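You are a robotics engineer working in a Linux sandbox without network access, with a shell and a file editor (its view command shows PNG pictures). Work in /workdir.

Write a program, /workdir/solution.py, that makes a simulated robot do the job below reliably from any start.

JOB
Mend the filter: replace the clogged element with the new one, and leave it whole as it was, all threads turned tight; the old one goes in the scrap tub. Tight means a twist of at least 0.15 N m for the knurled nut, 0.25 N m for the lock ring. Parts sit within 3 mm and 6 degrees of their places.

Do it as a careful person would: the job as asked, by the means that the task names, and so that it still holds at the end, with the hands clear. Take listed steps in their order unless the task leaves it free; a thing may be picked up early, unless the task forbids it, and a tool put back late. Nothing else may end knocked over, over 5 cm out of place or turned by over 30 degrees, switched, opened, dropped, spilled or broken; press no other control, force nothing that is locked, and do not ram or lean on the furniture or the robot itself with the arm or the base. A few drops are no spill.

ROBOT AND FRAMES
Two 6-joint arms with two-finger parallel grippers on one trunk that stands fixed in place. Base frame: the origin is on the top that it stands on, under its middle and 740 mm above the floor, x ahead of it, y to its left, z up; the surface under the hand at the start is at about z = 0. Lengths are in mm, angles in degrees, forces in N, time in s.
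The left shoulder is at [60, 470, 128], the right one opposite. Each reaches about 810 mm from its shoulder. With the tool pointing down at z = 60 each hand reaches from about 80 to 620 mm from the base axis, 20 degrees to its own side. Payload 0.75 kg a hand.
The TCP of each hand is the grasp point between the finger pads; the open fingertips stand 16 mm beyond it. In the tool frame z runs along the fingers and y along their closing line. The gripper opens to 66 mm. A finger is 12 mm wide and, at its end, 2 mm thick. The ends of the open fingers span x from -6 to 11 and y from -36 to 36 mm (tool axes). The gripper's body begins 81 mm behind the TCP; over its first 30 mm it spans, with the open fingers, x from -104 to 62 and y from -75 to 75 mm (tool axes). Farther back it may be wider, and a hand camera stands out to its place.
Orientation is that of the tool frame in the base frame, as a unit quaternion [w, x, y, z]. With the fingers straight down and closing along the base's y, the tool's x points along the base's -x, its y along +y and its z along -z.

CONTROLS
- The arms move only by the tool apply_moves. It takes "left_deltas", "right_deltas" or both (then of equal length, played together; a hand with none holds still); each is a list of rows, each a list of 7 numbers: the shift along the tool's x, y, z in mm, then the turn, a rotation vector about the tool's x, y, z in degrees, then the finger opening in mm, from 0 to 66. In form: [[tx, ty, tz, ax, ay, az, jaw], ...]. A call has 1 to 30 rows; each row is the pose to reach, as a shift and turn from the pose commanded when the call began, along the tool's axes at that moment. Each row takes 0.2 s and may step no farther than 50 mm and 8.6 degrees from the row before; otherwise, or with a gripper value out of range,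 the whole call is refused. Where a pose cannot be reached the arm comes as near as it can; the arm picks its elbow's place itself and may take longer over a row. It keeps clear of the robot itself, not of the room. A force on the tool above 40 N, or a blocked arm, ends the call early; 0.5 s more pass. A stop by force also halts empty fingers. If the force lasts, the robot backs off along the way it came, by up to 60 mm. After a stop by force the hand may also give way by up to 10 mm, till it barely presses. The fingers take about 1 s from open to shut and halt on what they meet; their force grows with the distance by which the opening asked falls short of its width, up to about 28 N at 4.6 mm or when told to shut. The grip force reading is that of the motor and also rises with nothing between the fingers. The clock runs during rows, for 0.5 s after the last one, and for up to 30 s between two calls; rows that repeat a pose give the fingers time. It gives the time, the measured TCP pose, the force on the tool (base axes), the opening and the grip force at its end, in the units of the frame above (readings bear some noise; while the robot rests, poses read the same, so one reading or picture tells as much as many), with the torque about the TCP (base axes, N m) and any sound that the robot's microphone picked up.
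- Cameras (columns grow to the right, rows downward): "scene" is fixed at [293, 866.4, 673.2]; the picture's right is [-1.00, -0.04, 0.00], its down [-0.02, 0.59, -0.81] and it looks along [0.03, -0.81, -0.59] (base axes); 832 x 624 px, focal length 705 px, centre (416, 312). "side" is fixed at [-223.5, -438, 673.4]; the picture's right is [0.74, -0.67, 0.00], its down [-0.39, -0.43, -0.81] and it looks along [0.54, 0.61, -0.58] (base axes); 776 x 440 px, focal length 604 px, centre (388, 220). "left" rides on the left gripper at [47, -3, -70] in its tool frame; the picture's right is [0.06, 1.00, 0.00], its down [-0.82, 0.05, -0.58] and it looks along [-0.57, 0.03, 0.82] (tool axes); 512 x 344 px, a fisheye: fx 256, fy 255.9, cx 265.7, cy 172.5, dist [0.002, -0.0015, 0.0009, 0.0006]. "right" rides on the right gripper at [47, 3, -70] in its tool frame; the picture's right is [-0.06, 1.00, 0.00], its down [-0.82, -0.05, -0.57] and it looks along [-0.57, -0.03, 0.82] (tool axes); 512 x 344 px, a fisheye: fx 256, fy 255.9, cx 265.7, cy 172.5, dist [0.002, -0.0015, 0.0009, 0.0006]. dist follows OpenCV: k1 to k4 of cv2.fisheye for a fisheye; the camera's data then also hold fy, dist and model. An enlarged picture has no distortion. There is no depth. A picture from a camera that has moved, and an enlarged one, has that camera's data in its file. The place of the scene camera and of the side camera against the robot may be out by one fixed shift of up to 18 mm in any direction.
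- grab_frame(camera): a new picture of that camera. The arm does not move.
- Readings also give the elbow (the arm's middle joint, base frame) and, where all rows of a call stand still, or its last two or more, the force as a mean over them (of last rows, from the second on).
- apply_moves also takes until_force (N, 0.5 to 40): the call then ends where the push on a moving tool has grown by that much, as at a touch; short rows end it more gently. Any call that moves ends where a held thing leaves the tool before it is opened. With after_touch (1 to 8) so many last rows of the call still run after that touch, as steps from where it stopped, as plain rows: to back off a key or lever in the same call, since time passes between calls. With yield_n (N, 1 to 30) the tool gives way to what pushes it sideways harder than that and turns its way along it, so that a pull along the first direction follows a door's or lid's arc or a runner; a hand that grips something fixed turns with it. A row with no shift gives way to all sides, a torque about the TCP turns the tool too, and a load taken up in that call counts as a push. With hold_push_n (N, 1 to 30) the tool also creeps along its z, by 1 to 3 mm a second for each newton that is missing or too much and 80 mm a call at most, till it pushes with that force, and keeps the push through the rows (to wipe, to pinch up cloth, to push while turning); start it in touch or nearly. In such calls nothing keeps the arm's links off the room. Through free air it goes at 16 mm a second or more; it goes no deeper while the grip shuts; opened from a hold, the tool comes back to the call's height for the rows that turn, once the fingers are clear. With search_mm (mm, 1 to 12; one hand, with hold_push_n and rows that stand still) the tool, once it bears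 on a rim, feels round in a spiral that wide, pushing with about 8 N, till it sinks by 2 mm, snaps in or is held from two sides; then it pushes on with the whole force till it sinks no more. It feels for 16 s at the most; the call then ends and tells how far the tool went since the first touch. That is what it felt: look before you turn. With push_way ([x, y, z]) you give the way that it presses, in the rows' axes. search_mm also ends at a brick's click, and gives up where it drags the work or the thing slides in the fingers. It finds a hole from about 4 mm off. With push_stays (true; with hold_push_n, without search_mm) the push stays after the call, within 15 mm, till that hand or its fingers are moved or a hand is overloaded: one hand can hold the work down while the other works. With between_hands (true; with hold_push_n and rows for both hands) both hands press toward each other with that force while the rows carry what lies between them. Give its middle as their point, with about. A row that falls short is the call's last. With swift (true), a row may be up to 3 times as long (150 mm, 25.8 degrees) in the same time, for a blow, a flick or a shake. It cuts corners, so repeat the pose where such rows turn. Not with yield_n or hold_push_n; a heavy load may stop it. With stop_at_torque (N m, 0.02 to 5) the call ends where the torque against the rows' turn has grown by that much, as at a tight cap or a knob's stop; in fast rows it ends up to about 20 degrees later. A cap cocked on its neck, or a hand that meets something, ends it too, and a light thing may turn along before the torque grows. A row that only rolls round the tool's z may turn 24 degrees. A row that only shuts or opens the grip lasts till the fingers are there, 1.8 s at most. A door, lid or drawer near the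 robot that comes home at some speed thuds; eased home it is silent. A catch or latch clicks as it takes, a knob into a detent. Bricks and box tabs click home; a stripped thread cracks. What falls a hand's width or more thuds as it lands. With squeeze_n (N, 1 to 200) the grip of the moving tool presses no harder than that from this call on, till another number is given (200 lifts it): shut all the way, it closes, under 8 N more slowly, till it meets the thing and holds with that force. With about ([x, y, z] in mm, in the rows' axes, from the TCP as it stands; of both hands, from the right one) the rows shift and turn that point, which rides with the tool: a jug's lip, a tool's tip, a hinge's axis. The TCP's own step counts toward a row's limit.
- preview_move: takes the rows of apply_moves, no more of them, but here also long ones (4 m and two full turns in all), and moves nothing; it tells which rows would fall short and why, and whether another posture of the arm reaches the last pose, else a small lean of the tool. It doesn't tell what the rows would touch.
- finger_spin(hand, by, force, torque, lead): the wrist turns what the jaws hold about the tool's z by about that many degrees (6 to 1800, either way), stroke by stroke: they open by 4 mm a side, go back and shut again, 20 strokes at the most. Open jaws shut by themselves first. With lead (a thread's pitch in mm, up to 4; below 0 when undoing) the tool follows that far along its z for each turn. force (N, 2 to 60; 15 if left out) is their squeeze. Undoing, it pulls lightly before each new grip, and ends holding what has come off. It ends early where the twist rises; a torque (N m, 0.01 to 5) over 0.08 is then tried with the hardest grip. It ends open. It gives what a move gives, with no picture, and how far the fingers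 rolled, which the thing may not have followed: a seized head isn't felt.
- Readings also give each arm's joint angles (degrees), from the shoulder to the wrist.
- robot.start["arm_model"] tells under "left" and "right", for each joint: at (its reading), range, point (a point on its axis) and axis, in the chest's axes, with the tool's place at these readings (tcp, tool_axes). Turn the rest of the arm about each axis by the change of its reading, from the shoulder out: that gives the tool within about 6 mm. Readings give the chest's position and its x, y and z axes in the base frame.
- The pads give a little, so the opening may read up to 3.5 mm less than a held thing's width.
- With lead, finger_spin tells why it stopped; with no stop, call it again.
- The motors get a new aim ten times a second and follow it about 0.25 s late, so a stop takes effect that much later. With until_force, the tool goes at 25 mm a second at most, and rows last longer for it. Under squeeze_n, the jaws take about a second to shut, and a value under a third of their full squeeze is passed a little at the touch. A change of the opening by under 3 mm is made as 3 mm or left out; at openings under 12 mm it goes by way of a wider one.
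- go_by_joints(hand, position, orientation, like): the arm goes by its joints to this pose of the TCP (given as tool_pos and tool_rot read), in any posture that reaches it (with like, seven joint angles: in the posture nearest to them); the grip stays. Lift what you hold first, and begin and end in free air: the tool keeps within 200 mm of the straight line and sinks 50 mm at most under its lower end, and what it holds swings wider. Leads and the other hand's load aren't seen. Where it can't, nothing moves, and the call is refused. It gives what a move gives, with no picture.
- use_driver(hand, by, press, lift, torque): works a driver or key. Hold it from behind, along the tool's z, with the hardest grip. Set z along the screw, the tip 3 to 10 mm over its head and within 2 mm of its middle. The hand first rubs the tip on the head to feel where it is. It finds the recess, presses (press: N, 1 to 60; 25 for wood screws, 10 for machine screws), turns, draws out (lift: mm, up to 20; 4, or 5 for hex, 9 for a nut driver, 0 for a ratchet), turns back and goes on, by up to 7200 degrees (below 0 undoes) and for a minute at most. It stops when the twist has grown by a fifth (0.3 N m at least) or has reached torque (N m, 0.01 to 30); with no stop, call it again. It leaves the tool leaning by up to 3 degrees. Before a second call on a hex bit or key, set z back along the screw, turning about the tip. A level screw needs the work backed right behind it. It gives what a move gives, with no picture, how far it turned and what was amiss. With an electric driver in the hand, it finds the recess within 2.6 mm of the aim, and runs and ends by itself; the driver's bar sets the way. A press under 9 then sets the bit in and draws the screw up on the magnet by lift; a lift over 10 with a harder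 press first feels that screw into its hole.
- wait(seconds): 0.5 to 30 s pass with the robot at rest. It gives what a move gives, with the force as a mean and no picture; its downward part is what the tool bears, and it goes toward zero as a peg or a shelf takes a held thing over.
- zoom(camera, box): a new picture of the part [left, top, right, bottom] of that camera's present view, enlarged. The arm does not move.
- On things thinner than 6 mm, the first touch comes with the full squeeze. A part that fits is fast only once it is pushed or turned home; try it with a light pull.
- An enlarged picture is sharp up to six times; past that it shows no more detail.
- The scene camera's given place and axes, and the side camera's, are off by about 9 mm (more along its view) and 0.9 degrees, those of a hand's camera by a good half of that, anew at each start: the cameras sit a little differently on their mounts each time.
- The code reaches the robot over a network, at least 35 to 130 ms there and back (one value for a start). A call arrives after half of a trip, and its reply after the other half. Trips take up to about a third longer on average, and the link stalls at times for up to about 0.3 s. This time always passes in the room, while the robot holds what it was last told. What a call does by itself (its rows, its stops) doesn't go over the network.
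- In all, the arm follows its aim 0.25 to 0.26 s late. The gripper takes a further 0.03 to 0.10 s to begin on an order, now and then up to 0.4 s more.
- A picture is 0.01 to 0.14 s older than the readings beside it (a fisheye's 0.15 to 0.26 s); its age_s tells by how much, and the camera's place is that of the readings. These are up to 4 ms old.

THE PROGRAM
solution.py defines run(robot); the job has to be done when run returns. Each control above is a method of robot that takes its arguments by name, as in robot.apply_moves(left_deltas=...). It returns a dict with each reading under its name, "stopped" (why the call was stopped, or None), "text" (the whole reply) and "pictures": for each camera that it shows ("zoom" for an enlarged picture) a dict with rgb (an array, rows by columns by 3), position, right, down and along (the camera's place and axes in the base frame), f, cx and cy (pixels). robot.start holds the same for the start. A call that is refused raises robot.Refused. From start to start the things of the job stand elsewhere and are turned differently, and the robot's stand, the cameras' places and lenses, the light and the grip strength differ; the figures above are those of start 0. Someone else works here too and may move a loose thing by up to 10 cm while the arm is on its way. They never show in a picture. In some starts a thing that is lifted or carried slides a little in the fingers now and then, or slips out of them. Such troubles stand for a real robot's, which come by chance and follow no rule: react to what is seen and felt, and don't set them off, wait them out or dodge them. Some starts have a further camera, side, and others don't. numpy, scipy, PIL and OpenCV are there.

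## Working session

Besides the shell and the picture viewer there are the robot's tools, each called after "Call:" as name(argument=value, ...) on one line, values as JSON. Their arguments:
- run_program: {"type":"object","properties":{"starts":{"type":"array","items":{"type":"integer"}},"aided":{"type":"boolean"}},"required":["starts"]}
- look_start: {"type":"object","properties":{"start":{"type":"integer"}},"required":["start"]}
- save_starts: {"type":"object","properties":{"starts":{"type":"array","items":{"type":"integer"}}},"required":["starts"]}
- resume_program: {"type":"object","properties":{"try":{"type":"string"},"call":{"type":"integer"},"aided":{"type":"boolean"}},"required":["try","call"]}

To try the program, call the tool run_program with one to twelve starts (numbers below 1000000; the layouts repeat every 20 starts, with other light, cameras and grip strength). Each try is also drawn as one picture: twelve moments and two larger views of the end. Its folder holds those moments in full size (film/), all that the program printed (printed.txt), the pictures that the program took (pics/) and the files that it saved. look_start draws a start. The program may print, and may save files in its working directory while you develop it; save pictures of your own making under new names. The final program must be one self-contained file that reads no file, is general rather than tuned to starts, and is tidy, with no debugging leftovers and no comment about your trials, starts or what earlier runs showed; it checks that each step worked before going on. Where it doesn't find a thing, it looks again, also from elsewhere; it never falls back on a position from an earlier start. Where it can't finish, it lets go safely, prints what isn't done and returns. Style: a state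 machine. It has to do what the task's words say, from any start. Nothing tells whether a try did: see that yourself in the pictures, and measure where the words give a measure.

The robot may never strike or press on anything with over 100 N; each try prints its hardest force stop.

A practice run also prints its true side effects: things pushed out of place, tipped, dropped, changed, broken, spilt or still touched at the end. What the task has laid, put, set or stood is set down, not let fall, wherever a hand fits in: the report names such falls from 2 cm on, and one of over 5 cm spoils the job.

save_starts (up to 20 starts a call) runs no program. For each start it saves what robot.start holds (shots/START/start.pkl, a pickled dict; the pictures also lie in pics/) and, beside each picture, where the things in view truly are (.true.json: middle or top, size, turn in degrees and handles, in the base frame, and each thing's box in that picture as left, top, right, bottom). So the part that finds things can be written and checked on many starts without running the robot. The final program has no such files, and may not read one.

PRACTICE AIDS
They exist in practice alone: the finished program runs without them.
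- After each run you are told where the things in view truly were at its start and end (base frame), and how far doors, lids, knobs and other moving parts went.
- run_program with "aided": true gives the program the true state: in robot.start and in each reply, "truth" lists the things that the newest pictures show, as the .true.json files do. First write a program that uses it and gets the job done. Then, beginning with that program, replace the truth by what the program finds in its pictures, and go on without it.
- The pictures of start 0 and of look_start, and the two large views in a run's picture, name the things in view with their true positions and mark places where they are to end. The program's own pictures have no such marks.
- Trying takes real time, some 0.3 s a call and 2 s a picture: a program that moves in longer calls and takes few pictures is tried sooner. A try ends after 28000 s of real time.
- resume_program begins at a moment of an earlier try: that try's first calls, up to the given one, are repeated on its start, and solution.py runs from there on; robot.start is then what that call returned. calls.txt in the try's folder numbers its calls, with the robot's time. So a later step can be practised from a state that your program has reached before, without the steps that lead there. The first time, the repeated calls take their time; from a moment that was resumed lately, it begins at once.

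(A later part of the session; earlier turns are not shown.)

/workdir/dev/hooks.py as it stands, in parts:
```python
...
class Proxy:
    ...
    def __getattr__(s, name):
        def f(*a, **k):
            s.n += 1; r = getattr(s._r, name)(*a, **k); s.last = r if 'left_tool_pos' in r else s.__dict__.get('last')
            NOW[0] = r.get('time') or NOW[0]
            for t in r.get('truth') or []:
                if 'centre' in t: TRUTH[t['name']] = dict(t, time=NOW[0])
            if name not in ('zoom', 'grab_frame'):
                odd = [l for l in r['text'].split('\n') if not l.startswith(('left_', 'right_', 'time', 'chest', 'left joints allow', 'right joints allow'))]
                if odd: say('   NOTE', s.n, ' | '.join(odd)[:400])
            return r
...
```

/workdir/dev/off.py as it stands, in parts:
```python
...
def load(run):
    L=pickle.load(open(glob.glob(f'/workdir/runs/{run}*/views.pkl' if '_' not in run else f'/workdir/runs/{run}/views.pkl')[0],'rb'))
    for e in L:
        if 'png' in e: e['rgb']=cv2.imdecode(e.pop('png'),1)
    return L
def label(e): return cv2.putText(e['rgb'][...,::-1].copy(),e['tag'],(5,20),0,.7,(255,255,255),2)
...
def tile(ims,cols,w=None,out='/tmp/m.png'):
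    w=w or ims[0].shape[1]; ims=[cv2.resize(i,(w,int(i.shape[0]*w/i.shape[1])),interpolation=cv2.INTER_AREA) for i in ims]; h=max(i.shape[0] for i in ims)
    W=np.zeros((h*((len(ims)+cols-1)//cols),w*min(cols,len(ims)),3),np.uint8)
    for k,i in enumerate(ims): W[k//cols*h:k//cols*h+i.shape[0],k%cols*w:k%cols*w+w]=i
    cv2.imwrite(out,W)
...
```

```bash
cd /workdir; ls runs/026_start8 | wc -l; du -sh runs/026_start8 runs; df -h /workdir | tail -1; grep -n -m1 -A40 "STATE scrap" runs/026_start8/log.txt | cut -c1-200
```

```text
5069
3.0G	runs/026_start8
1.6G	runs
/dev/vda        252G  6.1G   76G   8% /
133:  811 STATE scrap
134-  811   plan right clogged element [180.   0.   0.] 20.0 0
135-  811   plan right clogged element [180. -30.   0.] 19.2 0
136-  811   plan right clogged element [195. -45.   0.] 19.2 0
137-  811   plan right clogged element [180. -45.   0.] 19.8 0
138-  811   plan right clogged element [195. -15.   0.] 19.2 0
139-  811   plan right clogged element [150. -15.   0.] 20.0 0
140-  811   plan right clogged element [165.  45.   0.] 20.0 0
141-  811   plan right clogged element [150.  30.   0.] 20.0 0
142-  818   grip clogged element v55 [ 2.72  0.09 30.6 ] tilt 0.0 gap 26.2 foot [178.69  -1.71  25.79] [truth [181.0, 2.0] z25.0 yaw -107.0 tilt 0 age 0]
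143-  820     carry [180.   0.   4.] miss [-0.62 -0.84 -0.96] F [ 0.5 -3.8 -1.2]
144-  822     carry [180.   0.  -4.] miss [ 0.17 -2.3   4.9 ] F [-0.9  3.7  1.5]
145-  822   release      p=[180.79  -4.61  31.52] dp=[ 0.2  -1.97  4.92] dR=[-0.63  0.05 -0.08] q6=1.5 F=[-0.9  3.7  1.5] M=[-0.01 -0.09  0.03] gap=26.2 foot=[180.17  -2.3    0.9 ]
146-  827   locate clogged element v56 p=[180.08  -1.99   1.07] n=98 share=0.92 miss=0.32 x=[ 1.03 -2.57  1.07 -0.    0.    0.  ] [truth [182.0, 2.0] z0.0 yaw -106.0 tilt 0 age 0]
147-  829 CHECKPOINT scrap call 488 []
148-  829     scrap tub [ 391.78 -160.27] new element [265.61 -35.12] bowl guard [318.31 540.52] bowl [297.92 390.51] knurled nut [226.26 208.98] baffle disc [165.35 238.81] end seal [194.59 148.43] c
149-  829 STATE scrap
150-  829   plan left clogged element [ 180.08   -1.99    1.07  391.78 -160.27    4.  ] -2.4 45
151-  829   plan right clogged element [ 180.08   -1.99    1.07  391.78 -160.27    4.  ] 19.2 0
152-  829   plan left clogged element [180.08  -1.99   1.07] 20.0 0
153-  829   plan right clogged element [180.08  -1.99   1.07] 20.0 0
154-  843   locate clogged element v57 p=[184.61   8.24  -1.06] n=106 share=1.00 miss=0.16 x=[ 3.28  3.98 -2.13  0.    0.   -0.  ] [truth [182.0, 2.0] z0.0 yaw -106.0 tilt 0 age 0]
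155-  844 CHECKPOINT scrap call 494 []
156-  844     scrap tub [ 391.78 -160.27] new element [265.61 -35.12] bowl guard [318.31 540.52] bowl [297.92 390.51] knurled nut [226.26 208.98] baffle disc [165.35 238.81] end seal [194.59 148.43] c
157-  844 STATE scrap
158-  844   plan left clogged element [ 184.61    8.24   -1.06  391.78 -160.27    4.  ] -2.4 45
159-  844   plan right clogged element [ 184.61    8.24   -1.06  391.78 -160.27    4.  ] 19.2 0
160-  844   plan left clogged element [184.61   8.24  -1.06] 20.0 0
161-  844   plan right clogged element [184.61   8.24  -1.06] 20.0 0
162-  849   locate clogged element v58 p=[184.87   8.03  -1.27] n=106 share=1.00 miss=0.19 x=[ 0.51  2.8  -0.21  0.    0.   -0.  ] [truth [182.0, 2.0] z0.0 yaw -106.0 tilt 0 age 0]
163-  859   gripped      p=[185.2   12.22  29.1 ] dp=[-0.42  1.28  0.37] dR=[ 0.   -0.01 -0.17] q6=-2.1 F=[ 0.6  2.1 -0.5] M=[ 0.04 -0.07 -0.02] gap=27.1 foot=[184.87   8.03  -1.27]
164-  861     carry [184.87   8.03  23.73] miss [0.68 1.49 1.85] F [ 0.5  2.5 -0.1]
165-  862   grip clogged element v59 [ 3.81 -0.07 30.54] tilt 0.0 gap 27.1 foot [185.    10.1   25.42] [truth [182.0, 4.0] z27.0 yaw -106.0 tilt 0 age 0]
166-  863 CHECKPOINT scrap call 509 []
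167-  863     scrap tub [ 391.78 -160.27] new element [265.61 -35.12] bowl guard [318.31 540.52] bowl [297.92 390.51] knurled nut [226.26 208.98] baffle disc [165.35 238.81] end seal [194.59 148.43]
168-  863 STATE scrap
169-  869   locate scrap tub None [truth [388.0, -167.0] z0.0 yaw -151.0 tilt 0 age 0]
170-  870   locate scrap tub v61 p=[ 392.19 -159.77   -0.  ] n=60 share=0.75 miss=0.25 x=[ 18.19 -17.77  -0.    -0.    -0.   -30.09] [truth [388.0, -167.0] z0.0 yaw -151.0 tilt 0 age 0]
171-  871 CHECKPOINT scrap call 515 []
172-  871     new element [265.61 -35.12] bowl guard [318.31 540.52] bowl [297.92 390.51] knurled nut [226.26 208.98] baffle disc [165.35 238.81] end seal [194.59 148.43] scrap tub [ 392.19 -159.77]
173-  871 STATE scrap
```

```bash
cd /workdir && head -400 runs/026_start8/log.txt > /tmp/l8.txt; rm -rf runs/026_start8/pics; ls runs/026_start8/cp*.pkl | awk -F'cp' '{n=$2+0; if(n>530) print $0}' | xargs rm -f; cp /tmp/l8.txt runs/026_start8/log.txt; du -sh runs/026_start8; ls runs/026_start8 | head -50 | tr '\n' ' '
for s in 4 7 15; do echo "== $s"; grep -B7 -A14 -m1 "NOTE.*force on the tool" runs/026_start$s/log.txt | grep -v "^    [a-z]\|^  *\^\|^Trace" | cut -c1-210; done
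```

```text
7.6M	runs/026_start8
calls.txt cp109.pkl cp122.pkl cp261.pkl cp277.pkl cp290.pkl cp32.pkl cp371.pkl cp384.pkl cp408.pkl cp421.pkl cp441.pkl cp454.pkl cp475.pkl cp488.pkl cp494.pkl cp509.pkl cp515.pkl cp525.pkl cp70.pkl cp95.pkl film film.png log.txt map.png printed.txt solution.py start.pkl == 4
  684   grip baffle disc v44 [ 3.7  -0.02 17.14] tilt 0.0 gap 33.0 foot [322.13  51.54 166.14] [truth [320.0, 50.0] z166.0 yaw -89.0 tilt 0 age 0]
  685 CHECKPOINT put_aside call 376 ['end seal']
  685     scrap tub [ 346.01 -279.24] new element [ 288.67 -147.26] bowl guard [317.2  540.53] bowl [300.04 388.42] knurled nut [224.69 209.04]
  685 STATE put_aside
  692   grip baffle disc v46 [ 3.71 -0.03 17.22] tilt 0.0 gap 33.0 foot [164.81 240.61  24.55] [truth [163.0, 239.0] z25.0 yaw -96.0 tilt 0 age 0]
  694     carry [165. 240.   4.] miss [-1.07  0.92 -1.73] F [-0.1 -1.4 -0.1]
  696     carry [165. 240.  -4.] miss [-0.37 -0.94  2.79] F [-1.3  2.7  9.3]
  698    NOTE 384 stops so far: 1, the hardest at 45 N | stopped in row 5 (left hand): the force on the tool passed its limit at 45 N (the readings are from after the stop); the commanded pose is now the measur
  698 Traceback (most recent call last):
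  File "solution.py", line 1715, in drive
                 ~~~~~~~~~~~~~~~~~~~^^
  File "solution.py", line 1355, in put_aside
    ~~~~~~~~~^^^^^^^^^^^^^^^^^^^^^^^^^^^^^^
  File "solution.py", line 1145, in park
    ~~~~~~~~~~~~~^^^^^^^^^^^
  File "solution.py", line 1128, in set_down
    ~~~~~~~~~^^^^^^^^^^^^^^^^^^^^^^^^^^^
  File "solution.py", line 1650, in g
== 7
  640   grip knurled nut v39 [-0.43  0.01 18.37] tilt 0.0 gap 24.2 foot [276.78 146.03 165.25] [truth [271.0, 149.0] z165.0 yaw 143.0 tilt 0 age 0]
  644 CHECKPOINT put_aside call 340 ['baffle disc']
  644     scrap tub [360.37   5.87] new element [139.43  13.1 ] bowl guard [315.32 539.65] bowl [284.24 390.45]
  644 STATE put_aside
  650   grip knurled nut v41 [-0.16  0.   17.93] tilt 0.0 gap 24.2 foot [164.45 269.18  26.06] [truth [158.0, 272.0] z25.0 yaw -13.0 tilt 0 age 0]
  652     carry [165. 270.   4.] miss [-1.25  1.26 -0.5 ] F [-0.6  1.3 -1.1]
  654     carry [165. 270.  -4.] miss [ 0.52 -1.35  2.55] F [ 0.   2.4 13.1]
  655    NOTE 348 stops so far: 1, the hardest at 44 N | stopped in row 4 (left hand): the force on the tool passed its limit at 44 N (the readings are from after the stop); the commanded pose is now the measur
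  655 Traceback (most recent call last):
  File "solution.py", line 1715, in drive
                 ~~~~~~~~~~~~~~~~~~~^^
  File "solution.py", line 1355, in put_aside
    ~~~~~~~~~^^^^^^^^^^^^^^^^^^^^^^^^^^^^^^
  File "solution.py", line 1145, in park
    ~~~~~~~~~~~~~^^^^^^^^^^^
  File "solution.py", line 1128, in set_down
    ~~~~~~~~~^^^^^^^^^^^^^^^^^^^^^^^^^^^
  File "solution.py", line 1650, in g
== 15
  651   grip knurled nut v39 [ 0.59  0.11 18.36] tilt 0.0 gap 23.7 foot [318.42 145.64 164.62] [truth [320.0, 150.0] z164.0 yaw 133.0 tilt 0 age 0]
  654 CHECKPOINT put_aside call 350 ['baffle disc']
  654     scrap tub [ 346.92 -181.99] new element [483.87 171.57] bowl guard [316.84 541.27] bowl [315.7  390.05]
  654 STATE put_aside
  661   grip knurled nut v41 [ 0.88 -0.   17.68] tilt 0.0 gap 23.7 foot [194.67 285.25  26.02] [truth [193.0, 286.0] z24.0 yaw -19.0 tilt 0 age 0]
  663     carry [195. 285.   4.] miss [-1.52  1.82 -1.21] F [-0.7  0.7 -2. ]
  665     carry [195. 285.  -4.] miss [ 0.64 -0.57  2.96] F [-2.5  3.9 11.2]
  666    NOTE 358 stops so far: 1, the hardest at 45 N | stopped in row 4 (left hand): the force on the tool passed its limit at 45 N (the readings are from after the stop); the commanded pose is now the measur
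  666 Traceback (most recent call last):
  File "solution.py", line 1715, in drive
                 ~~~~~~~~~~~~~~~~~~~^^
  File "solution.py", line 1355, in put_aside
    ~~~~~~~~~^^^^^^^^^^^^^^^^^^^^^^^^^^^^^^
  File "solution.py", line 1145, in park
    ~~~~~~~~~~~~~^^^^^^^^^^^
  File "solution.py", line 1128, in set_down
    ~~~~~~~~~^^^^^^^^^^^^^^^^^^^^^^^^^^^
  File "solution.py", line 1650, in g
```

```bash
cd /workdir && for s in 3 9; do echo "== $s"; grep -B9 -A3 -m1 "NOTE.*held thing" runs/026_start$s/log.txt | cut -c1-210;  grep -A26 -m1 "^Setback: stopped in row 8" runs/026_start$s/log.txt | grep "nut\|STATE\|on filter\|gives\|gripped\|carry"| cut -c1-210; done
```

```text
== 3
  508   gripped      p=[276.78 111.38 158.24] dp=[ 0.98 -0.34  0.74] dR=[ 0.01 -0.2   0.15] q6=-152.7 F=[-0.7  0.5 -0.4] M=[-0.12 -0.09  0.04] gap=23.0 foot=[276.24 111.47 139.  ]
  521   gripped      p=[275.4  111.68 158.1 ] dp=[-0.4  -0.04 -0.24] dR=[0.07 0.02 0.15] q6=-152.7 F=[ 2.2 -0.9  0.1] M=[ 0.07  0.08 -0.05] gap=23.9 foot=[276.24 111.47 139.83]
  537   gripped      p=[275.42 111.88 159.2 ] dp=[-0.39  0.16  0.03] dR=[0.08 0.02 0.06] q6=-152.8 F=[ 0.7 -1.8 -0.8] M=[0.08 0.1  0.03] gap=23.9 foot=[276.24 111.47 140.67]
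  551   gripped      p=[277.12 110.55 159.46] dp=[ 1.31 -1.17 -0.54] dR=[-0.02 -0.32  0.07] q6=-152.7 F=[ 1.9 -2.4  0. ] M=[0.09 0.   0.02] gap=23.5 foot=[276.24 111.47 141.5 ]
  564   gripped      p=[275.24 111.98 160.1 ] dp=[-0.57  0.26 -0.73] dR=[ 0.08  0.02 -0.03] q6=-152.8 F=[ 0.  -0.7  0.6] M=[0.03 0.04 0.03] gap=24.2 foot=[276.24 111.47 142.33]
  577   gripped      p=[275.73 111.67 160.88] dp=[-0.08 -0.04 -0.79] dR=[-0.06 -0.06  0.09] q6=-152.8 F=[ 0.3 -0.6  0.2] M=[-0.14 -0.08  0.04] gap=22.3 foot=[276.24 111.47 143.17]
  591   gripped      p=[276.06 111.36 162.4 ] dp=[ 0.25 -0.36 -0.1 ] dR=[-0.08 -0.17 -0.14] q6=-152.9 F=[ 0.5 -1.   0.8] M=[-0.1  -0.06  0.  ] gap=23.9 foot=[276.24 111.47 144.  ]
  605   gripped      p=[276.36 111.36 162.8 ] dp=[ 0.55 -0.36 -0.53] dR=[-0.08 -0.17 -0.13] q6=-153.0 F=[ 0.7 -1.5 -0.1] M=[-0.02 -0.1  -0.01] gap=23.9 foot=[276.24 111.47 144.83]
  611   gives_way True
  614    NOTE 320 stopped in row 8 (left hand): the held thing left the tool; the commanded pose is now the measured one
  614 Traceback (most recent call last):
  File "solution.py", line 1715, in drive
    try: state = getattr(job, state)()
== 9
  534   gripped      p=[267.82 137.93 157.51] dp=[0.07 0.89 0.01] dR=[0.32 0.11 0.11] q6=-151.9 F=[-1.7  3.8  0.1] M=[-0.09  0.03  0.05] gap=22.8 foot=[268.2 136.8 139. ]
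  550   gripped      p=[269.35 137.13 157.7 ] dp=[ 1.6   0.1  -0.63] dR=[ 0.14 -0.09  0.11] q6=-152.0 F=[1.1 0.2 0.7] M=[-0.08 -0.06 -0.04] gap=23.9 foot=[268.2  136.8  139.83]
  562   gripped      p=[268.54 137.23 159.16] dp=[ 0.78  0.19 -0.01] dR=[0.06 0.05 0.09] q6=-152.0 F=[ 1.8 -2.4  3.5] M=[ 0.1   0.05 -0.01] gap=23.7 foot=[268.2  136.8  140.67]
  580   gripped      p=[268.31 137.64 160.46] dp=[0.56 0.61 0.46] dR=[ 0.03 -0.06 -0.06] q6=-152.1 F=[ 1.3 -1.6  2. ] M=[ 0.13  0.11 -0.04] gap=23.5 foot=[268.2 136.8 141.5]
  595   gripped      p=[268.3  137.54 161.57] dp=[0.55 0.51 0.74] dR=[0.05 0.06 0.06] q6=-152.1 F=[ 0.9 -1.1  0.3] M=[ 0.08  0.08 -0.03] gap=24.2 foot=[268.2  136.8  142.33]
  609   gripped      p=[268.19 137.55 161.66] dp=[ 0.43  0.52 -0.  ] dR=[ 0.03 -0.05  0.17] q6=-151.9 F=[-1.1  1.6 -1.1] M=[-0.08 -0.1   0.06] gap=23.5 foot=[268.2  136.8  143.17]
  622   gripped      p=[268.27 137.47 162.96] dp=[0.51 0.44 0.46] dR=[ 0.01 -0.15  0.41] q6=-151.6 F=[-0.4  1.9  0.3] M=[-0.06 -0.04  0.04] gap=23.9 foot=[268.2 136.8 144. ]
  636   gripped      p=[268.8  137.25 163.4 ] dp=[1.04 0.21 0.07] dR=[-0.08 -0.02  0.26] q6=-151.9 F=[ 0.9 -0.3  0.7] M=[ 0.02 -0.01  0.15] gap=23.9 foot=[268.2  136.8  144.83]
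  642   gives_way True
  644    NOTE 349 stopped in row 8 (left hand): the held thing left the tool; the commanded pose is now the measured one
  644 Traceback (most recent call last):
  File "solution.py", line 1715, in drive
    try: state = getattr(job, state)()
```

```bash
cd /workdir && for s in 3 9; do echo "== $s"; awk '/held thing left the tool/{f=1} f{print; n++} n>75{exit}' runs/026_start$s/log.txt | grep -v "^    [a-z~]\|^  File\|^  *\^\|^  *~\|^$" | grep -v "^ \(scrap\|leaf\|swirl\|new el\|air\|clog\|bowl\|lock\|clear\|end\|baff\)" | cut -c1-200; done; echo; grep -h "carry \[.* -4\. *\]" runs/026_start*/log.txt | sed 's/.*carry//' | tr -d '[]' | awk '{printf "%s/%s ", $7, $11} END{print ""}'
```

```text
== 3
  614    NOTE 320 stopped in row 8 (left hand): the held thing left the tool; the commanded pose is now the measured one
  614 Traceback (most recent call last):
<run_path>.Setback: stopped in row 8 (left hand): the held thing left the tool; the commanded pose is now the measured one
  614   left         p=[276.   112.22 174.99] dp=[0. 0. 0.] dR=[0. 0. 0.] q6=147.2 F=[-1.   1.5 -0.9] M=[-0.04 -0.06  0.01] gap=5.1 foot=[276.03 112.61 157.03]
  615   right        p=[ 290.58 -407.74  310.39] dp=[-1.11  0.35  0.77] dR=[ 0.02 -0.35  0.11] q6=-1.5 F=[-0.4  0.7  0.4] M=[-0.01  0.06 -0.03] gap=66.0 
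  616 swirl vane[truth [270.0, 100.0] z70.0 yaw -90.0 tilt 0 age 0]
 knurled nut[truth [270.0, 100.0] z145.0 yaw 112.0 tilt 0 age 0]
  617 CHECKPOINT recover call 326 ['knurled nut']
  617 STATE recover
  636   on filter knurled nut True v41 [truth [270.0, 100.0] z145.0 yaw 112.0 tilt 0 age 0]
  637 CHECKPOINT undo_nut call 338 ['knurled nut']
  637     scrap tub [ 290.18 -102.65] new element [164.42  28.83] bowl guard [316.01 539.51] bowl [283.5  391.44]
  637 STATE undo_nut
  656   gripped      p=[275.69 111.47 163.29] dp=[-0.12 -0.25 -0.46] dR=[ 0.1   0.02 -0.32] q6=-153.1 F=[ 0.7 -1.   0.1] M=[0.03 0.04 0.01] gap=23.9 foot=[276.24 111.47 145.25]
  662   gives_way True
  664     carry [276.24 111.47 160.11] miss [ 0.25  0.6  -1.26] F [-0.2  2.2 -2.1]
  665     carry [276.24 111.47 166.  ] miss [ 0.83 -0.21 -1.3 ] F [ 0.3 -0.1 -1.6]
  666   grip knurled nut v42 [ 0.64  0.2  17.03] tilt 0.0 gap 23.9 foot [276.49 111.44 165.71] [truth [270.0, 100.0] z164.0 yaw 53.0 tilt 0 age 0]
  670 CHECKPOINT put_aside call 356 ['baffle disc']
  670     scrap tub [ 290.18 -102.65] new element [164.42  28.83] bowl guard [316.01 539.51] bowl [283.5  391.44]
  670 STATE put_aside
  676   grip knurled nut v44 [ 0.7   0.17 16.99] tilt 0.0 gap 23.9 foot [180.22 268.84  25.5 ] [truth [179.0, 260.0] z24.0 yaw -97.0 tilt 0 age 0]
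  678     carry [180. 270.   4.] miss [-0.57  1.07 -0.57] F [-1.2  2.7 -0.9]
  680     carry [180. 270.  -4.] miss [ 1.02 -1.77  2.34] F [-0.9  2.8  7.8]
  682    NOTE 364 stops so far: 1, the hardest at 41 N | stopped in row 5 (left hand): the force on the tool passed its limit at 41 N (the readings are from after the stop); the commanded pose is now 
  682 Traceback (most recent call last):
== 9
  644    NOTE 349 stopped in row 8 (left hand): the held thing left the tool; the commanded pose is now the measured one
  644 Traceback (most recent call last):
<run_path>.Setback: stopped in row 8 (left hand): the held thing left the tool; the commanded pose is now the measured one
  644   left         p=[269.8  137.05 177.98] dp=[0. 0. 0.] dR=[0. 0. 0.] q6=147.7 F=[ 0.4 -2.  -1.1] M=[-0.02  0.06 -0.04] gap=7.4 foot=[269.13 137.43 159.42]
  646   right        p=[ 292.25 -407.13  309.35] dp=[-1.45  0.48  1.51] dR=[-0.   -0.05  0.08] q6=-3.3 F=[0.  0.1 0.3] M=[ 0.   -0.1  -0.03] gap=66.0 
  647 swirl vane[truth [270.0, 150.0] z70.0 yaw -90.0 tilt 0 age 0]
 knurled nut[truth [270.0, 150.0] z145.0 yaw 116.0 tilt 0 age 0]
  648 CHECKPOINT recover call 355 ['knurled nut']
  648 STATE recover
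  666   on filter knurled nut True v41 [truth [270.0, 150.0] z145.0 yaw 116.0 tilt 0 age 0]
  667 CHECKPOINT undo_nut call 367 ['knurled nut']
  667     scrap tub [ 309.47 -184.56] new element [257.69 -13.19] bowl guard [320.99 541.81] bowl [316.6  389.68]
  667 STATE undo_nut
  686   gripped      p=[267.75 137.65 163.14] dp=[-0.01  0.62 -0.61] dR=[0.33 0.23 0.02] q6=-152.0 F=[-1.1  1.2  0.2] M=[ 0.17 -0.07  0.03] gap=23.9 foot=[268.2  136.8  145.25]
  692   gives_way True
  694     carry [268.2  136.8  160.48] miss [ 1.81 -0.92  0.07] F [ 1.8 -1.6 -0.3]
  695     carry [268.2 136.8 166. ] miss [1.09 0.61 0.02] F [ 0.3  0.2 -1.5]
  696   grip knurled nut v42 [ 1.07 -0.17 19.57] tilt 0.0 gap 23.7 foot [269.95 137.19 164.44] [truth [271.0, 150.0] z164.0 yaw 59.0 tilt 0 age 0]
  700 CHECKPOINT put_aside call 385 ['baffle disc']
  700     scrap tub [ 309.47 -184.56] new element [257.69 -13.19] bowl guard [320.99 541.81] bowl [316.6  389.68]
  700 STATE put_aside
  706   grip knurled nut v44 [ 1.17 -0.13 19.47] tilt 0.0 gap 23.7 foot [180.62 284.06  27.42] [truth [177.0, 294.0] z25.0 yaw -90.0 tilt 0 age 0]
  708     carry [180. 285.   4.] miss [-0.79  1.36 -0.26] F [-1.   1.3 -2. ]
  710     carry [180. 285.  -4.] miss [ 0.63 -1.7   2.06] F [-1.6  2.8  7.8]
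  712     carry [180. 285.  -9.] miss [ 1.06 -1.44  6.63] F [-7.   8.5 31.5]
  712   release      p=[181.76 282.66  17.09] dp=[ 1.01 -1.43  6.63] dR=[-0.03 -0.17  0.29] q6=-1.6 F=[-7.   8.5 31.5] M=[ 0.41 -0.13  0.28] gap=22.5 foot=[181.06 283.56  -2.37]
  717   locate knurled nut v45 p=[180.68 283.81   1.54] n=81 share=0.96 miss=0.76 x=[ 5.46 -7.24  1.54  0.    0.    0.  ] [truth [177.0, 294.0] z0.0 yaw -78.0 tilt 0 age 0]
  719 CHECKPOINT take_off call 399 ['baffle disc']
  719     scrap tub [ 309.47 -184.56] new element [257.69 -13.19] bowl guard [320.99 541.81] bowl [316.6  389.68] knurled nut [180.68 283.81]
  719 STATE take_off
  732   gripped      p=[270.42 134.29 144.21] dp=[ 0.64  0.03 -0.29] dR=[0.21 0.02 0.03] q6=-2.0 F=[0.1 0.9 0.4] M=[-0.06  0.01  0.02] gap=33.4 foot=[268.2 136.8 127. ]
  733   grip baffle disc v46 [ 2.8  -0.08 17.21] tilt 0.0 gap 33.4 foot [268.89 136.68 127.  ] [truth [270.0, 149.0] z127.0 yaw -90.0 tilt 0 age 0]
  735     carry [268.55 136.74 142.  ] miss [ 0.65 -0.84  1.1 ] F [ 1.  -1.4  1. ]
  737     carry [268.55 136.74 166.  ] miss [-0.43 -1.19  1.43] F [-0.3 -0.4 -0.2]
  738   grip baffle disc v47 [ 2.75 -0.06 17.26] tilt 0.0 gap 33.4 foot [268.26 135.4  167.29] [truth [269.0, 149.0] z167.0 yaw -90.0 tilt 0 age 0]
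  739 CHECKPOINT put_aside call 413 ['end seal']
  739     scrap tub [ 309.47 -184.56] new element [257.69 -13.19] bowl guard [320.99 541.81] bowl [316.6  389.68] knurled nut [180.68 283.81]
  739 STATE put_aside
  746   grip baffle disc v49 [ 2.76 -0.08 17.28] tilt 0.0 gap 33.4 foot [118.97 255.62  24.01] [truth [118.0, 265.0] z23.0 yaw -106.0 tilt 0 age 0]
  748     carry [120. 255.   4.] miss [-0.01 -0.14  0.17] F [-0.2 -0.1 -0.2]
  750     carry [120. 255.  -4.] miss [ 0.69 -1.76  2.87] F [ 0.4  1.9 13.5]
  752    NOTE 421 stops so far: 1, the hardest at 46 N | stopped in row 4 (left hand): the force on the tool passed its limit at 46 N (the readings are from after the stop); the commanded pose is now 

5.05/9.4 5.47/7.6 2.29/8.8 4.15/9. 2.94/11.1 3.31/1.7 4.14/3.2 4.43/7.5 1.55/7.1 3.11/9.8 3.54/3.2 3.9/7.5 2.61/5.7 2.61/13.5 4.68/20.9 3.56/12.5 4.16/12. 5.33/2.7 3.79/5.4 4.3/6.9 2.96/11.2 5.55/24.2 3.44/14.4 3.84/6.4 4.12/0. 4.24/9.7 3.41/7. 3.44/7.4 4.24/6.6 3.09/8. 5.12/1.7 1.59/2.1 1.18/4.6 2.34/7.8 4.15/18.6 3.21/13.5 2.96/3.5 3.88/5.6 2.97/7.7 3.49/11.7 2.79/9.3 3.79/17.2 3.57/3.4 4.38/2.5 5.58/9.4 3.57/3.1 2.27/5.2 3.27/9.1 2.27/2.6 6.95/12.6 7.06/12.6 2.04/8. 3.87/13.1 2.31/4. 1.96/-0.8 6.03/10.2 4.67/4.1 2.55/13.1 5.35/31.4 3.46/11.9 3.1/1.7 4.23/8.8 3.12/3.9 4.26/10.2 3.65/14. 3.6/2.3 4.9/1.5 8.89/19.2 6.87/12.7 2.06/7.8 2.87/13.5 4.19/18.6 2.5/5.2 0.72/-0.8 
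```

```bash
cd /workdir && F='^    [a-z~]\{1,9\}[a-z:. ]\|^  File\|^  *\^\|^  *~\|^$\|^ \(scrap\|leaf\|swirl\|new el\|air\|clog\|bowl\|lock\|clear\|baff\|knur\)\|CHECKP\|scrap tub \['; for s in 7 9 0; do echo "== $s"; grep -B16 -A22 -m1 "Setback: the .*\(seat\|short\)" runs/026_start$s/log.txt | grep -v "$F" | cut -c1-200; done; tail -5 runs/026_start3/calls.txt | cut -c1-200
```

```text
== 7
  945    NOTE 566 stops so far: 3, the hardest at 45 N
  946    NOTE 567 stops so far: 3, the hardest at 45 N
  947    NOTE 568 stops so far: 3, the hardest at 45 N
  947    slow settle 10s [0.22 0.3  0.98] bias [-0.15 -0.03 -0.13  0.17 -0.   -0.01]
  950    NOTE 569 stops so far: 3, the hardest at 45 N
  950     carry [276.07 146.11 140.  ] miss [-0.24  0.4  -0.46] F [ 1.6 -1.5 -0.7]
  952    NOTE 570 stops so far: 3, the hardest at 45 N
  952     carry [276.07 146.11 124.  ] miss [0.21 0.57 2.11] F [0.3 0.3 4.2]
  954    NOTE 571 stops so far: 3, the hardest at 45 N
  954     carry [276.07 146.11 115.  ] miss [0.26 0.3  6.52] F [-1.5  2.2  8.8]
  954 Traceback (most recent call last):
<run_path>.Setback: the end seal does not go down to its seat
  954   left         p=[278.58 143.01 135.79] dp=[0.23 0.4  6.55] dR=[-0.39 -0.16  0.09] q6=3.2 F=[-1.5  2.2  8.8] M=[ 0.14 -0.01 -0.03] gap=24.5 foot=[276.33 146.41 121.52]
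  955    NOTE 572 stops so far: 3, the hardest at 45 N
  955   right        p=[ 291.7  -408.6   310.36] dp=[-0.77 -0.77  0.82] dR=[ 0.   -0.18  0.2 ] q6=-2.3 F=[-1.1 -0.7  0.1] M=[ 0.02 -0.02  0.01] gap=66.0 
  957    NOTE 574 stops so far: 3, the hardest at 45 N
  957 swirl vane[truth [270.0, 150.0] z70.0 yaw -90.0 tilt 0 age 0]
 end seal[truth [270.0, 150.0] z117.0 yaw -78.0 tilt 8 age 0]
== 9
<run_path>.Setback: the left arm fell short
 1050   left         p=[ 92.52 320.85  75.81] dp=[0. 0. 0.] dR=[0. 0. 0.] q6=-40.3 F=[ 1.5 -3.3  0.2] M=[0.08 0.04 0.09] gap=51.3 
 1051    NOTE 611 stops so far: 1, the hardest at 46 N
 1051   right        p=[ 291.52 -408.69  313.04] dp=[-0.3  -0.91  3.04] dR=[ 0.17 -0.5   0.05] q6=-3.3 F=[-0.4  0.5 -1.2] M=[-0.03 -0.02  0.02] gap=44.2 
 1052    NOTE 613 stops so far: 1, the hardest at 46 N
 1052 swirl vane[truth [270.0, 150.0] z70.0 yaw -90.0 tilt 0 age 0]
 end seal[truth [270.0, 150.0] z118.0 yaw -80.0 tilt 0 age 0]
 1054    NOTE 616 stops so far: 1, the hardest at 46 N
 1054 STATE recover
 1055    NOTE 617 stops so far: 1, the hardest at 46 N
== 0
 1613   grip bowl guard v111 [17.72  0.24 81.96] tilt 12.0 gap 50.5 foot [316.28 543.06  26.01] [truth [318.0, 545.0] z25.0 yaw -22.0 tilt 0 age 0]
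 1615 STATE put_on
 1622   grip bowl guard v112 [17.76  0.21 81.99] tilt 12.0 gap 50.5 foot [312.7  146.95 192.73] [truth [319.0, 151.0] z192.0 yaw -89.0 tilt 1 age 0]
 1624     carry [314.21 146.35 170.  ] miss [-0.72  0.96  0.44] F [-0.7 -0.3 -0.8]
 1635    slow settle 10s [-2.04  0.    0.55] bias [ 0.24  0.18 -0.29 -0.17  0.17  0.39]
 1637     carry [314.21 146.35 154.  ] miss [-0.81 -0.37  2.24] F [ 3.2 -3.3  2.6]
 1642     carry [314.21 146.35  81.15] miss [-0.48 -0.06  1.69] F [-2.1  2.1 -1.6]
 1644     carry [314.21 146.35  72.15] miss [ 1.58 -2.14  6.35] F [-0.5  0.   7.2]
 1644 Traceback (most recent call last):
<run_path>.Setback: the bowl guard does not go down to its seat
 1644   left         p=[315.21 144.61 162.38] dp=[ 0.97 -1.37  6.35] dR=[-0.53 -0.42  0.07] q6=-1.2 F=[-0.5  0.   7.2] M=[ 0.    0.09 -0.03] gap=50.2 foot=[315.79 144.21  78.5 ]
 1645   right        p=[ 291.63 -408.2   312.21] dp=[-0.09 -0.31  2.21] dR=[ 0.03 -0.63 -0.05] q6=-1.9 F=[-0.6 -0.4  0.8] M=[0.04 0.05 0.  ] gap=43.9 
 1647 swirl vane[truth [320.0, 150.0] z70.0 yaw -90.0 tilt 0 age 0]
 end seal[truth [320.0, 150.0] z118.0 yaw -88.0 tilt 0 age 0]
 1648 STATE recover
 1657 STATE put_on
 1659   grip bowl guard v115 [20.27  0.22 83.26] tilt 12.0 gap 50.2 foot [312.28 148.36 188.67] [truth [319.0, 151.0] z187.0 yaw -86.0 tilt 1 age 0]
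879 1499.8 s apply_moves
880 1500.8 s wait
881 1500.9 s zoom
882 1504.9 s apply_moves
883 1506.0 s wait
```

```bash
cd /workdir && sed -i "s/'left joints allow', 'right joints allow'/'left joints allow', 'right joints allow', 'stops so far'/" dev/hooks.py; sed -i '/NOTE [0-9]* stops so far: [0-9]*, the hardest at [0-9]* N$/d' runs/026*/log.txt; grep "seal" runs/026_start7/log.txt | grep -v "scrap tub \[" | cut -c1-220; grep -A8 "locate end seal" runs/026_start7/log.txt | tail -9 | cut -c1-200; echo; awk '$1>=1020 && $1<=1050 && $1+0==$1 || /File|    [a-z]/&&f; $1==1050{f=1} /^<run/{f=0}' runs/026_start9/log.txt | tail -32 | grep -v '~~' | cut -c1-220
```

```text
 end seal[truth [270.0, 150.0] z118.0 yaw -90.0 tilt 0 age 0]
 end seal[truth [270.0, 150.0] z118.0 yaw -90.0 tilt 0 age 0]
 end seal[truth [270.0, 150.0] z118.0 yaw -90.0 tilt 0 age 0]
  744 CHECKPOINT put_aside call 431 ['end seal']
  762 CHECKPOINT take_off call 444 ['end seal']
  783   grip end seal v60 [ 3.59  0.05 17.94] tilt 0.0 gap 25.7 foot [276.01 146.34 117.82] [truth [270.0, 150.0] z118.0 yaw -90.0 tilt 0 age 0]
  789   grip end seal v61 [ 3.64  0.02 17.82] tilt 0.0 gap 25.7 foot [275.91 145.72 166.52] [truth [270.0, 149.0] z166.0 yaw -90.0 tilt 0 age 0]
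  797   grip end seal v63 [ 3.53  0.04 18.02] tilt 0.0 gap 25.7 foot [120.56 166.57  24.23] [truth [114.0, 170.0] z24.0 yaw -112.0 tilt 0 age 0]
  808   locate end seal v64 p=[119.94 163.4   -0.16] n=80 share=1.00 miss=0.11 x=[-0.62  1.34 -0.16 -0.    0.    0.  ] [truth [114.0, 166.0] z0.0 yaw -112.0 tilt 0 age 0]
  908   plan left end seal [119.94 163.4   -0.16] 20.0 0
  914   locate end seal v71 p=[120.09 163.2   -0.36] n=79 share=0.99 miss=0.13 x=[-0.04  1.14 -0.2   0.   -0.    0.  ] [truth [114.0, 166.0] z0.0 yaw -112.0 tilt 0 age 0]
  928   grip end seal v72 [ 3.    0.03 17.82] tilt 0.0 gap 25.7 foot [120.67 161.44  26.28] [truth [114.0, 164.0] z27.0 yaw -112.0 tilt 1 age 0]
  935   grip end seal v73 [ 4.18  0.03 14.25] tilt 0.0 gap 25.7 foot [274.87 146.82 170.52] [truth [269.0, 150.0] z167.0 yaw -89.0 tilt 0 age 0]
<run_path>.Setback: the end seal does not go down to its seat
 end seal[truth [270.0, 150.0] z117.0 yaw -78.0 tilt 8 age 0]
  914   locate end seal v71 p=[120.09 163.2   -0.36] n=79 share=0.99 miss=0.13 x=[-0.04  1.14 -0.2   0.   -0.    0.  ] [truth [114.0, 166.0] z0.0 yaw -112.0 tilt 0 age 0]
  925   gripped      p=[120.52 159.9   17.23] dp=[-0.14 -0.35  0.09] dR=[-0.41  0.07  0.1 ] q6=3.2 F=[ 0.1 -2.9  0. ] M=[ 0.02  0.01 -0.02] gap=25.7 foot=[120.09 163.2   -0.36]
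  927     carry [120.09 163.2   24.64] miss [ 0.84 -1.84  1.9 ] F [0.1 0.2 1.2]
  928   grip end seal v72 [ 3.    0.03 17.82] tilt 0.0 gap 25.7 foot [120.67 161.44  26.28] [truth [114.0, 164.0] z27.0 yaw -112.0 tilt 1 age 0]
  929 CHECKPOINT put_on call 554 ['new element']
  929     scrap tub [357.09   0.32] bowl guard [315.32 539.65] bowl [284.24 390.45] knurled nut [164.76 270.68] baffle disc [104.99 239.19]
  929 STATE put_on
  935   grip end seal v73 [ 4.18  0.03 14.25] tilt 0.0 gap 25.7 foot [274.87 146.82 170.52] [truth [269.0, 150.0] z167.0 yaw -89.0 tilt 0 age 0]
  937     carry [276.07 146.11 156.  ] miss [-0.92  1.12 -0.35] F [-1.8  1.6 -1.6]

 1050 Traceback (most recent call last):
  File "solution.py", line 1715, in drive
    try: state = getattr(job, state)()
  File "solution.py", line 1472, in put_on
    self.fetch(part)
  File "solution.py", line 1110, in fetch
    elif self.pick(self.left, part, tilt):
  File "solution.py", line 1090, in pick
    arm.travel(grip_point(part, self.bench.places[part].p, R) - standoff(part) * R[:, 2], R)
  File "solution.py", line 800, in travel
    self.follow(None if end is None else self.route(end))
  File "solution.py", line 790, in follow
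    self.play(led + [led[-1], self.aim], **options)
  File "solution.py", line 779, in play
    raise Setback(stopped or f'the {self.side} arm fell short')
 1050   left         p=[ 92.52 320.85  75.81] dp=[0. 0. 0.] dR=[0. 0. 0.] q6=-40.3 F=[ 1.5 -3.3  0.2] M=[0.08 0.04 0.09] gap=51.3 
 1051   right        p=[ 291.52 -408.69  313.04] dp=[-0.3  -0.91  3.04] dR=[ 0.17 -0.5   0.05] q6=-3.3 F=[-0.4  0.5 -1.2] M=[-0.03 -0.02  0.02] gap=44.2 
 1061     scrap tub [ 310.12 -184.27] bowl guard [320.99 541.81] bowl [316.6  389.68] knurled nut [180.68 283.81] baffle disc [ 86.5  339.31]
  File "solution.py", line 1715, in drive
    try: state = getattr(job, state)()
  File "solution.py", line 1472, in put_on
    self.fetch(part)
  File "solution.py", line 1110, in fetch
    elif self.pick(self.left, part, tilt):
  File "solution.py", line 1090, in pick
    arm.travel(grip_point(part, self.bench.places[part].p, R) - standoff(part) * R[:, 2], R)
  File "solution.py", line 800, in travel
    self.follow(None if end is None else self.route(end))
  File "solution.py", line 790, in follow
    self.play(led + [led[-1], self.aim], **options)
  File "solution.py", line 779, in play
    raise Setback(stopped or f'the {self.side} arm fell short')
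```

```bash
cd /workdir && cat > /tmp/v.py <<'EOF'
exec(open('dev/off.py').read())
L=load('026_start7')
ims=[label(e) for e in L[-8:] if not e['fisheye']]+[label(L[-2])]
L=load('026_start9'); ims+=[label(e) for e in L[-6:-3]]
tile(ims,4,330)
print([e['tag'] for e in L[-8:]])
EOF
python3 /tmp/v.py
```

```text
['75 1026s confirm', '76 1028s confirm', '77 1033s seek', '78 1040s seek', '79 1051s drive', '80 1052s drive', '81 1065s drive', '82 1066s drive']
```

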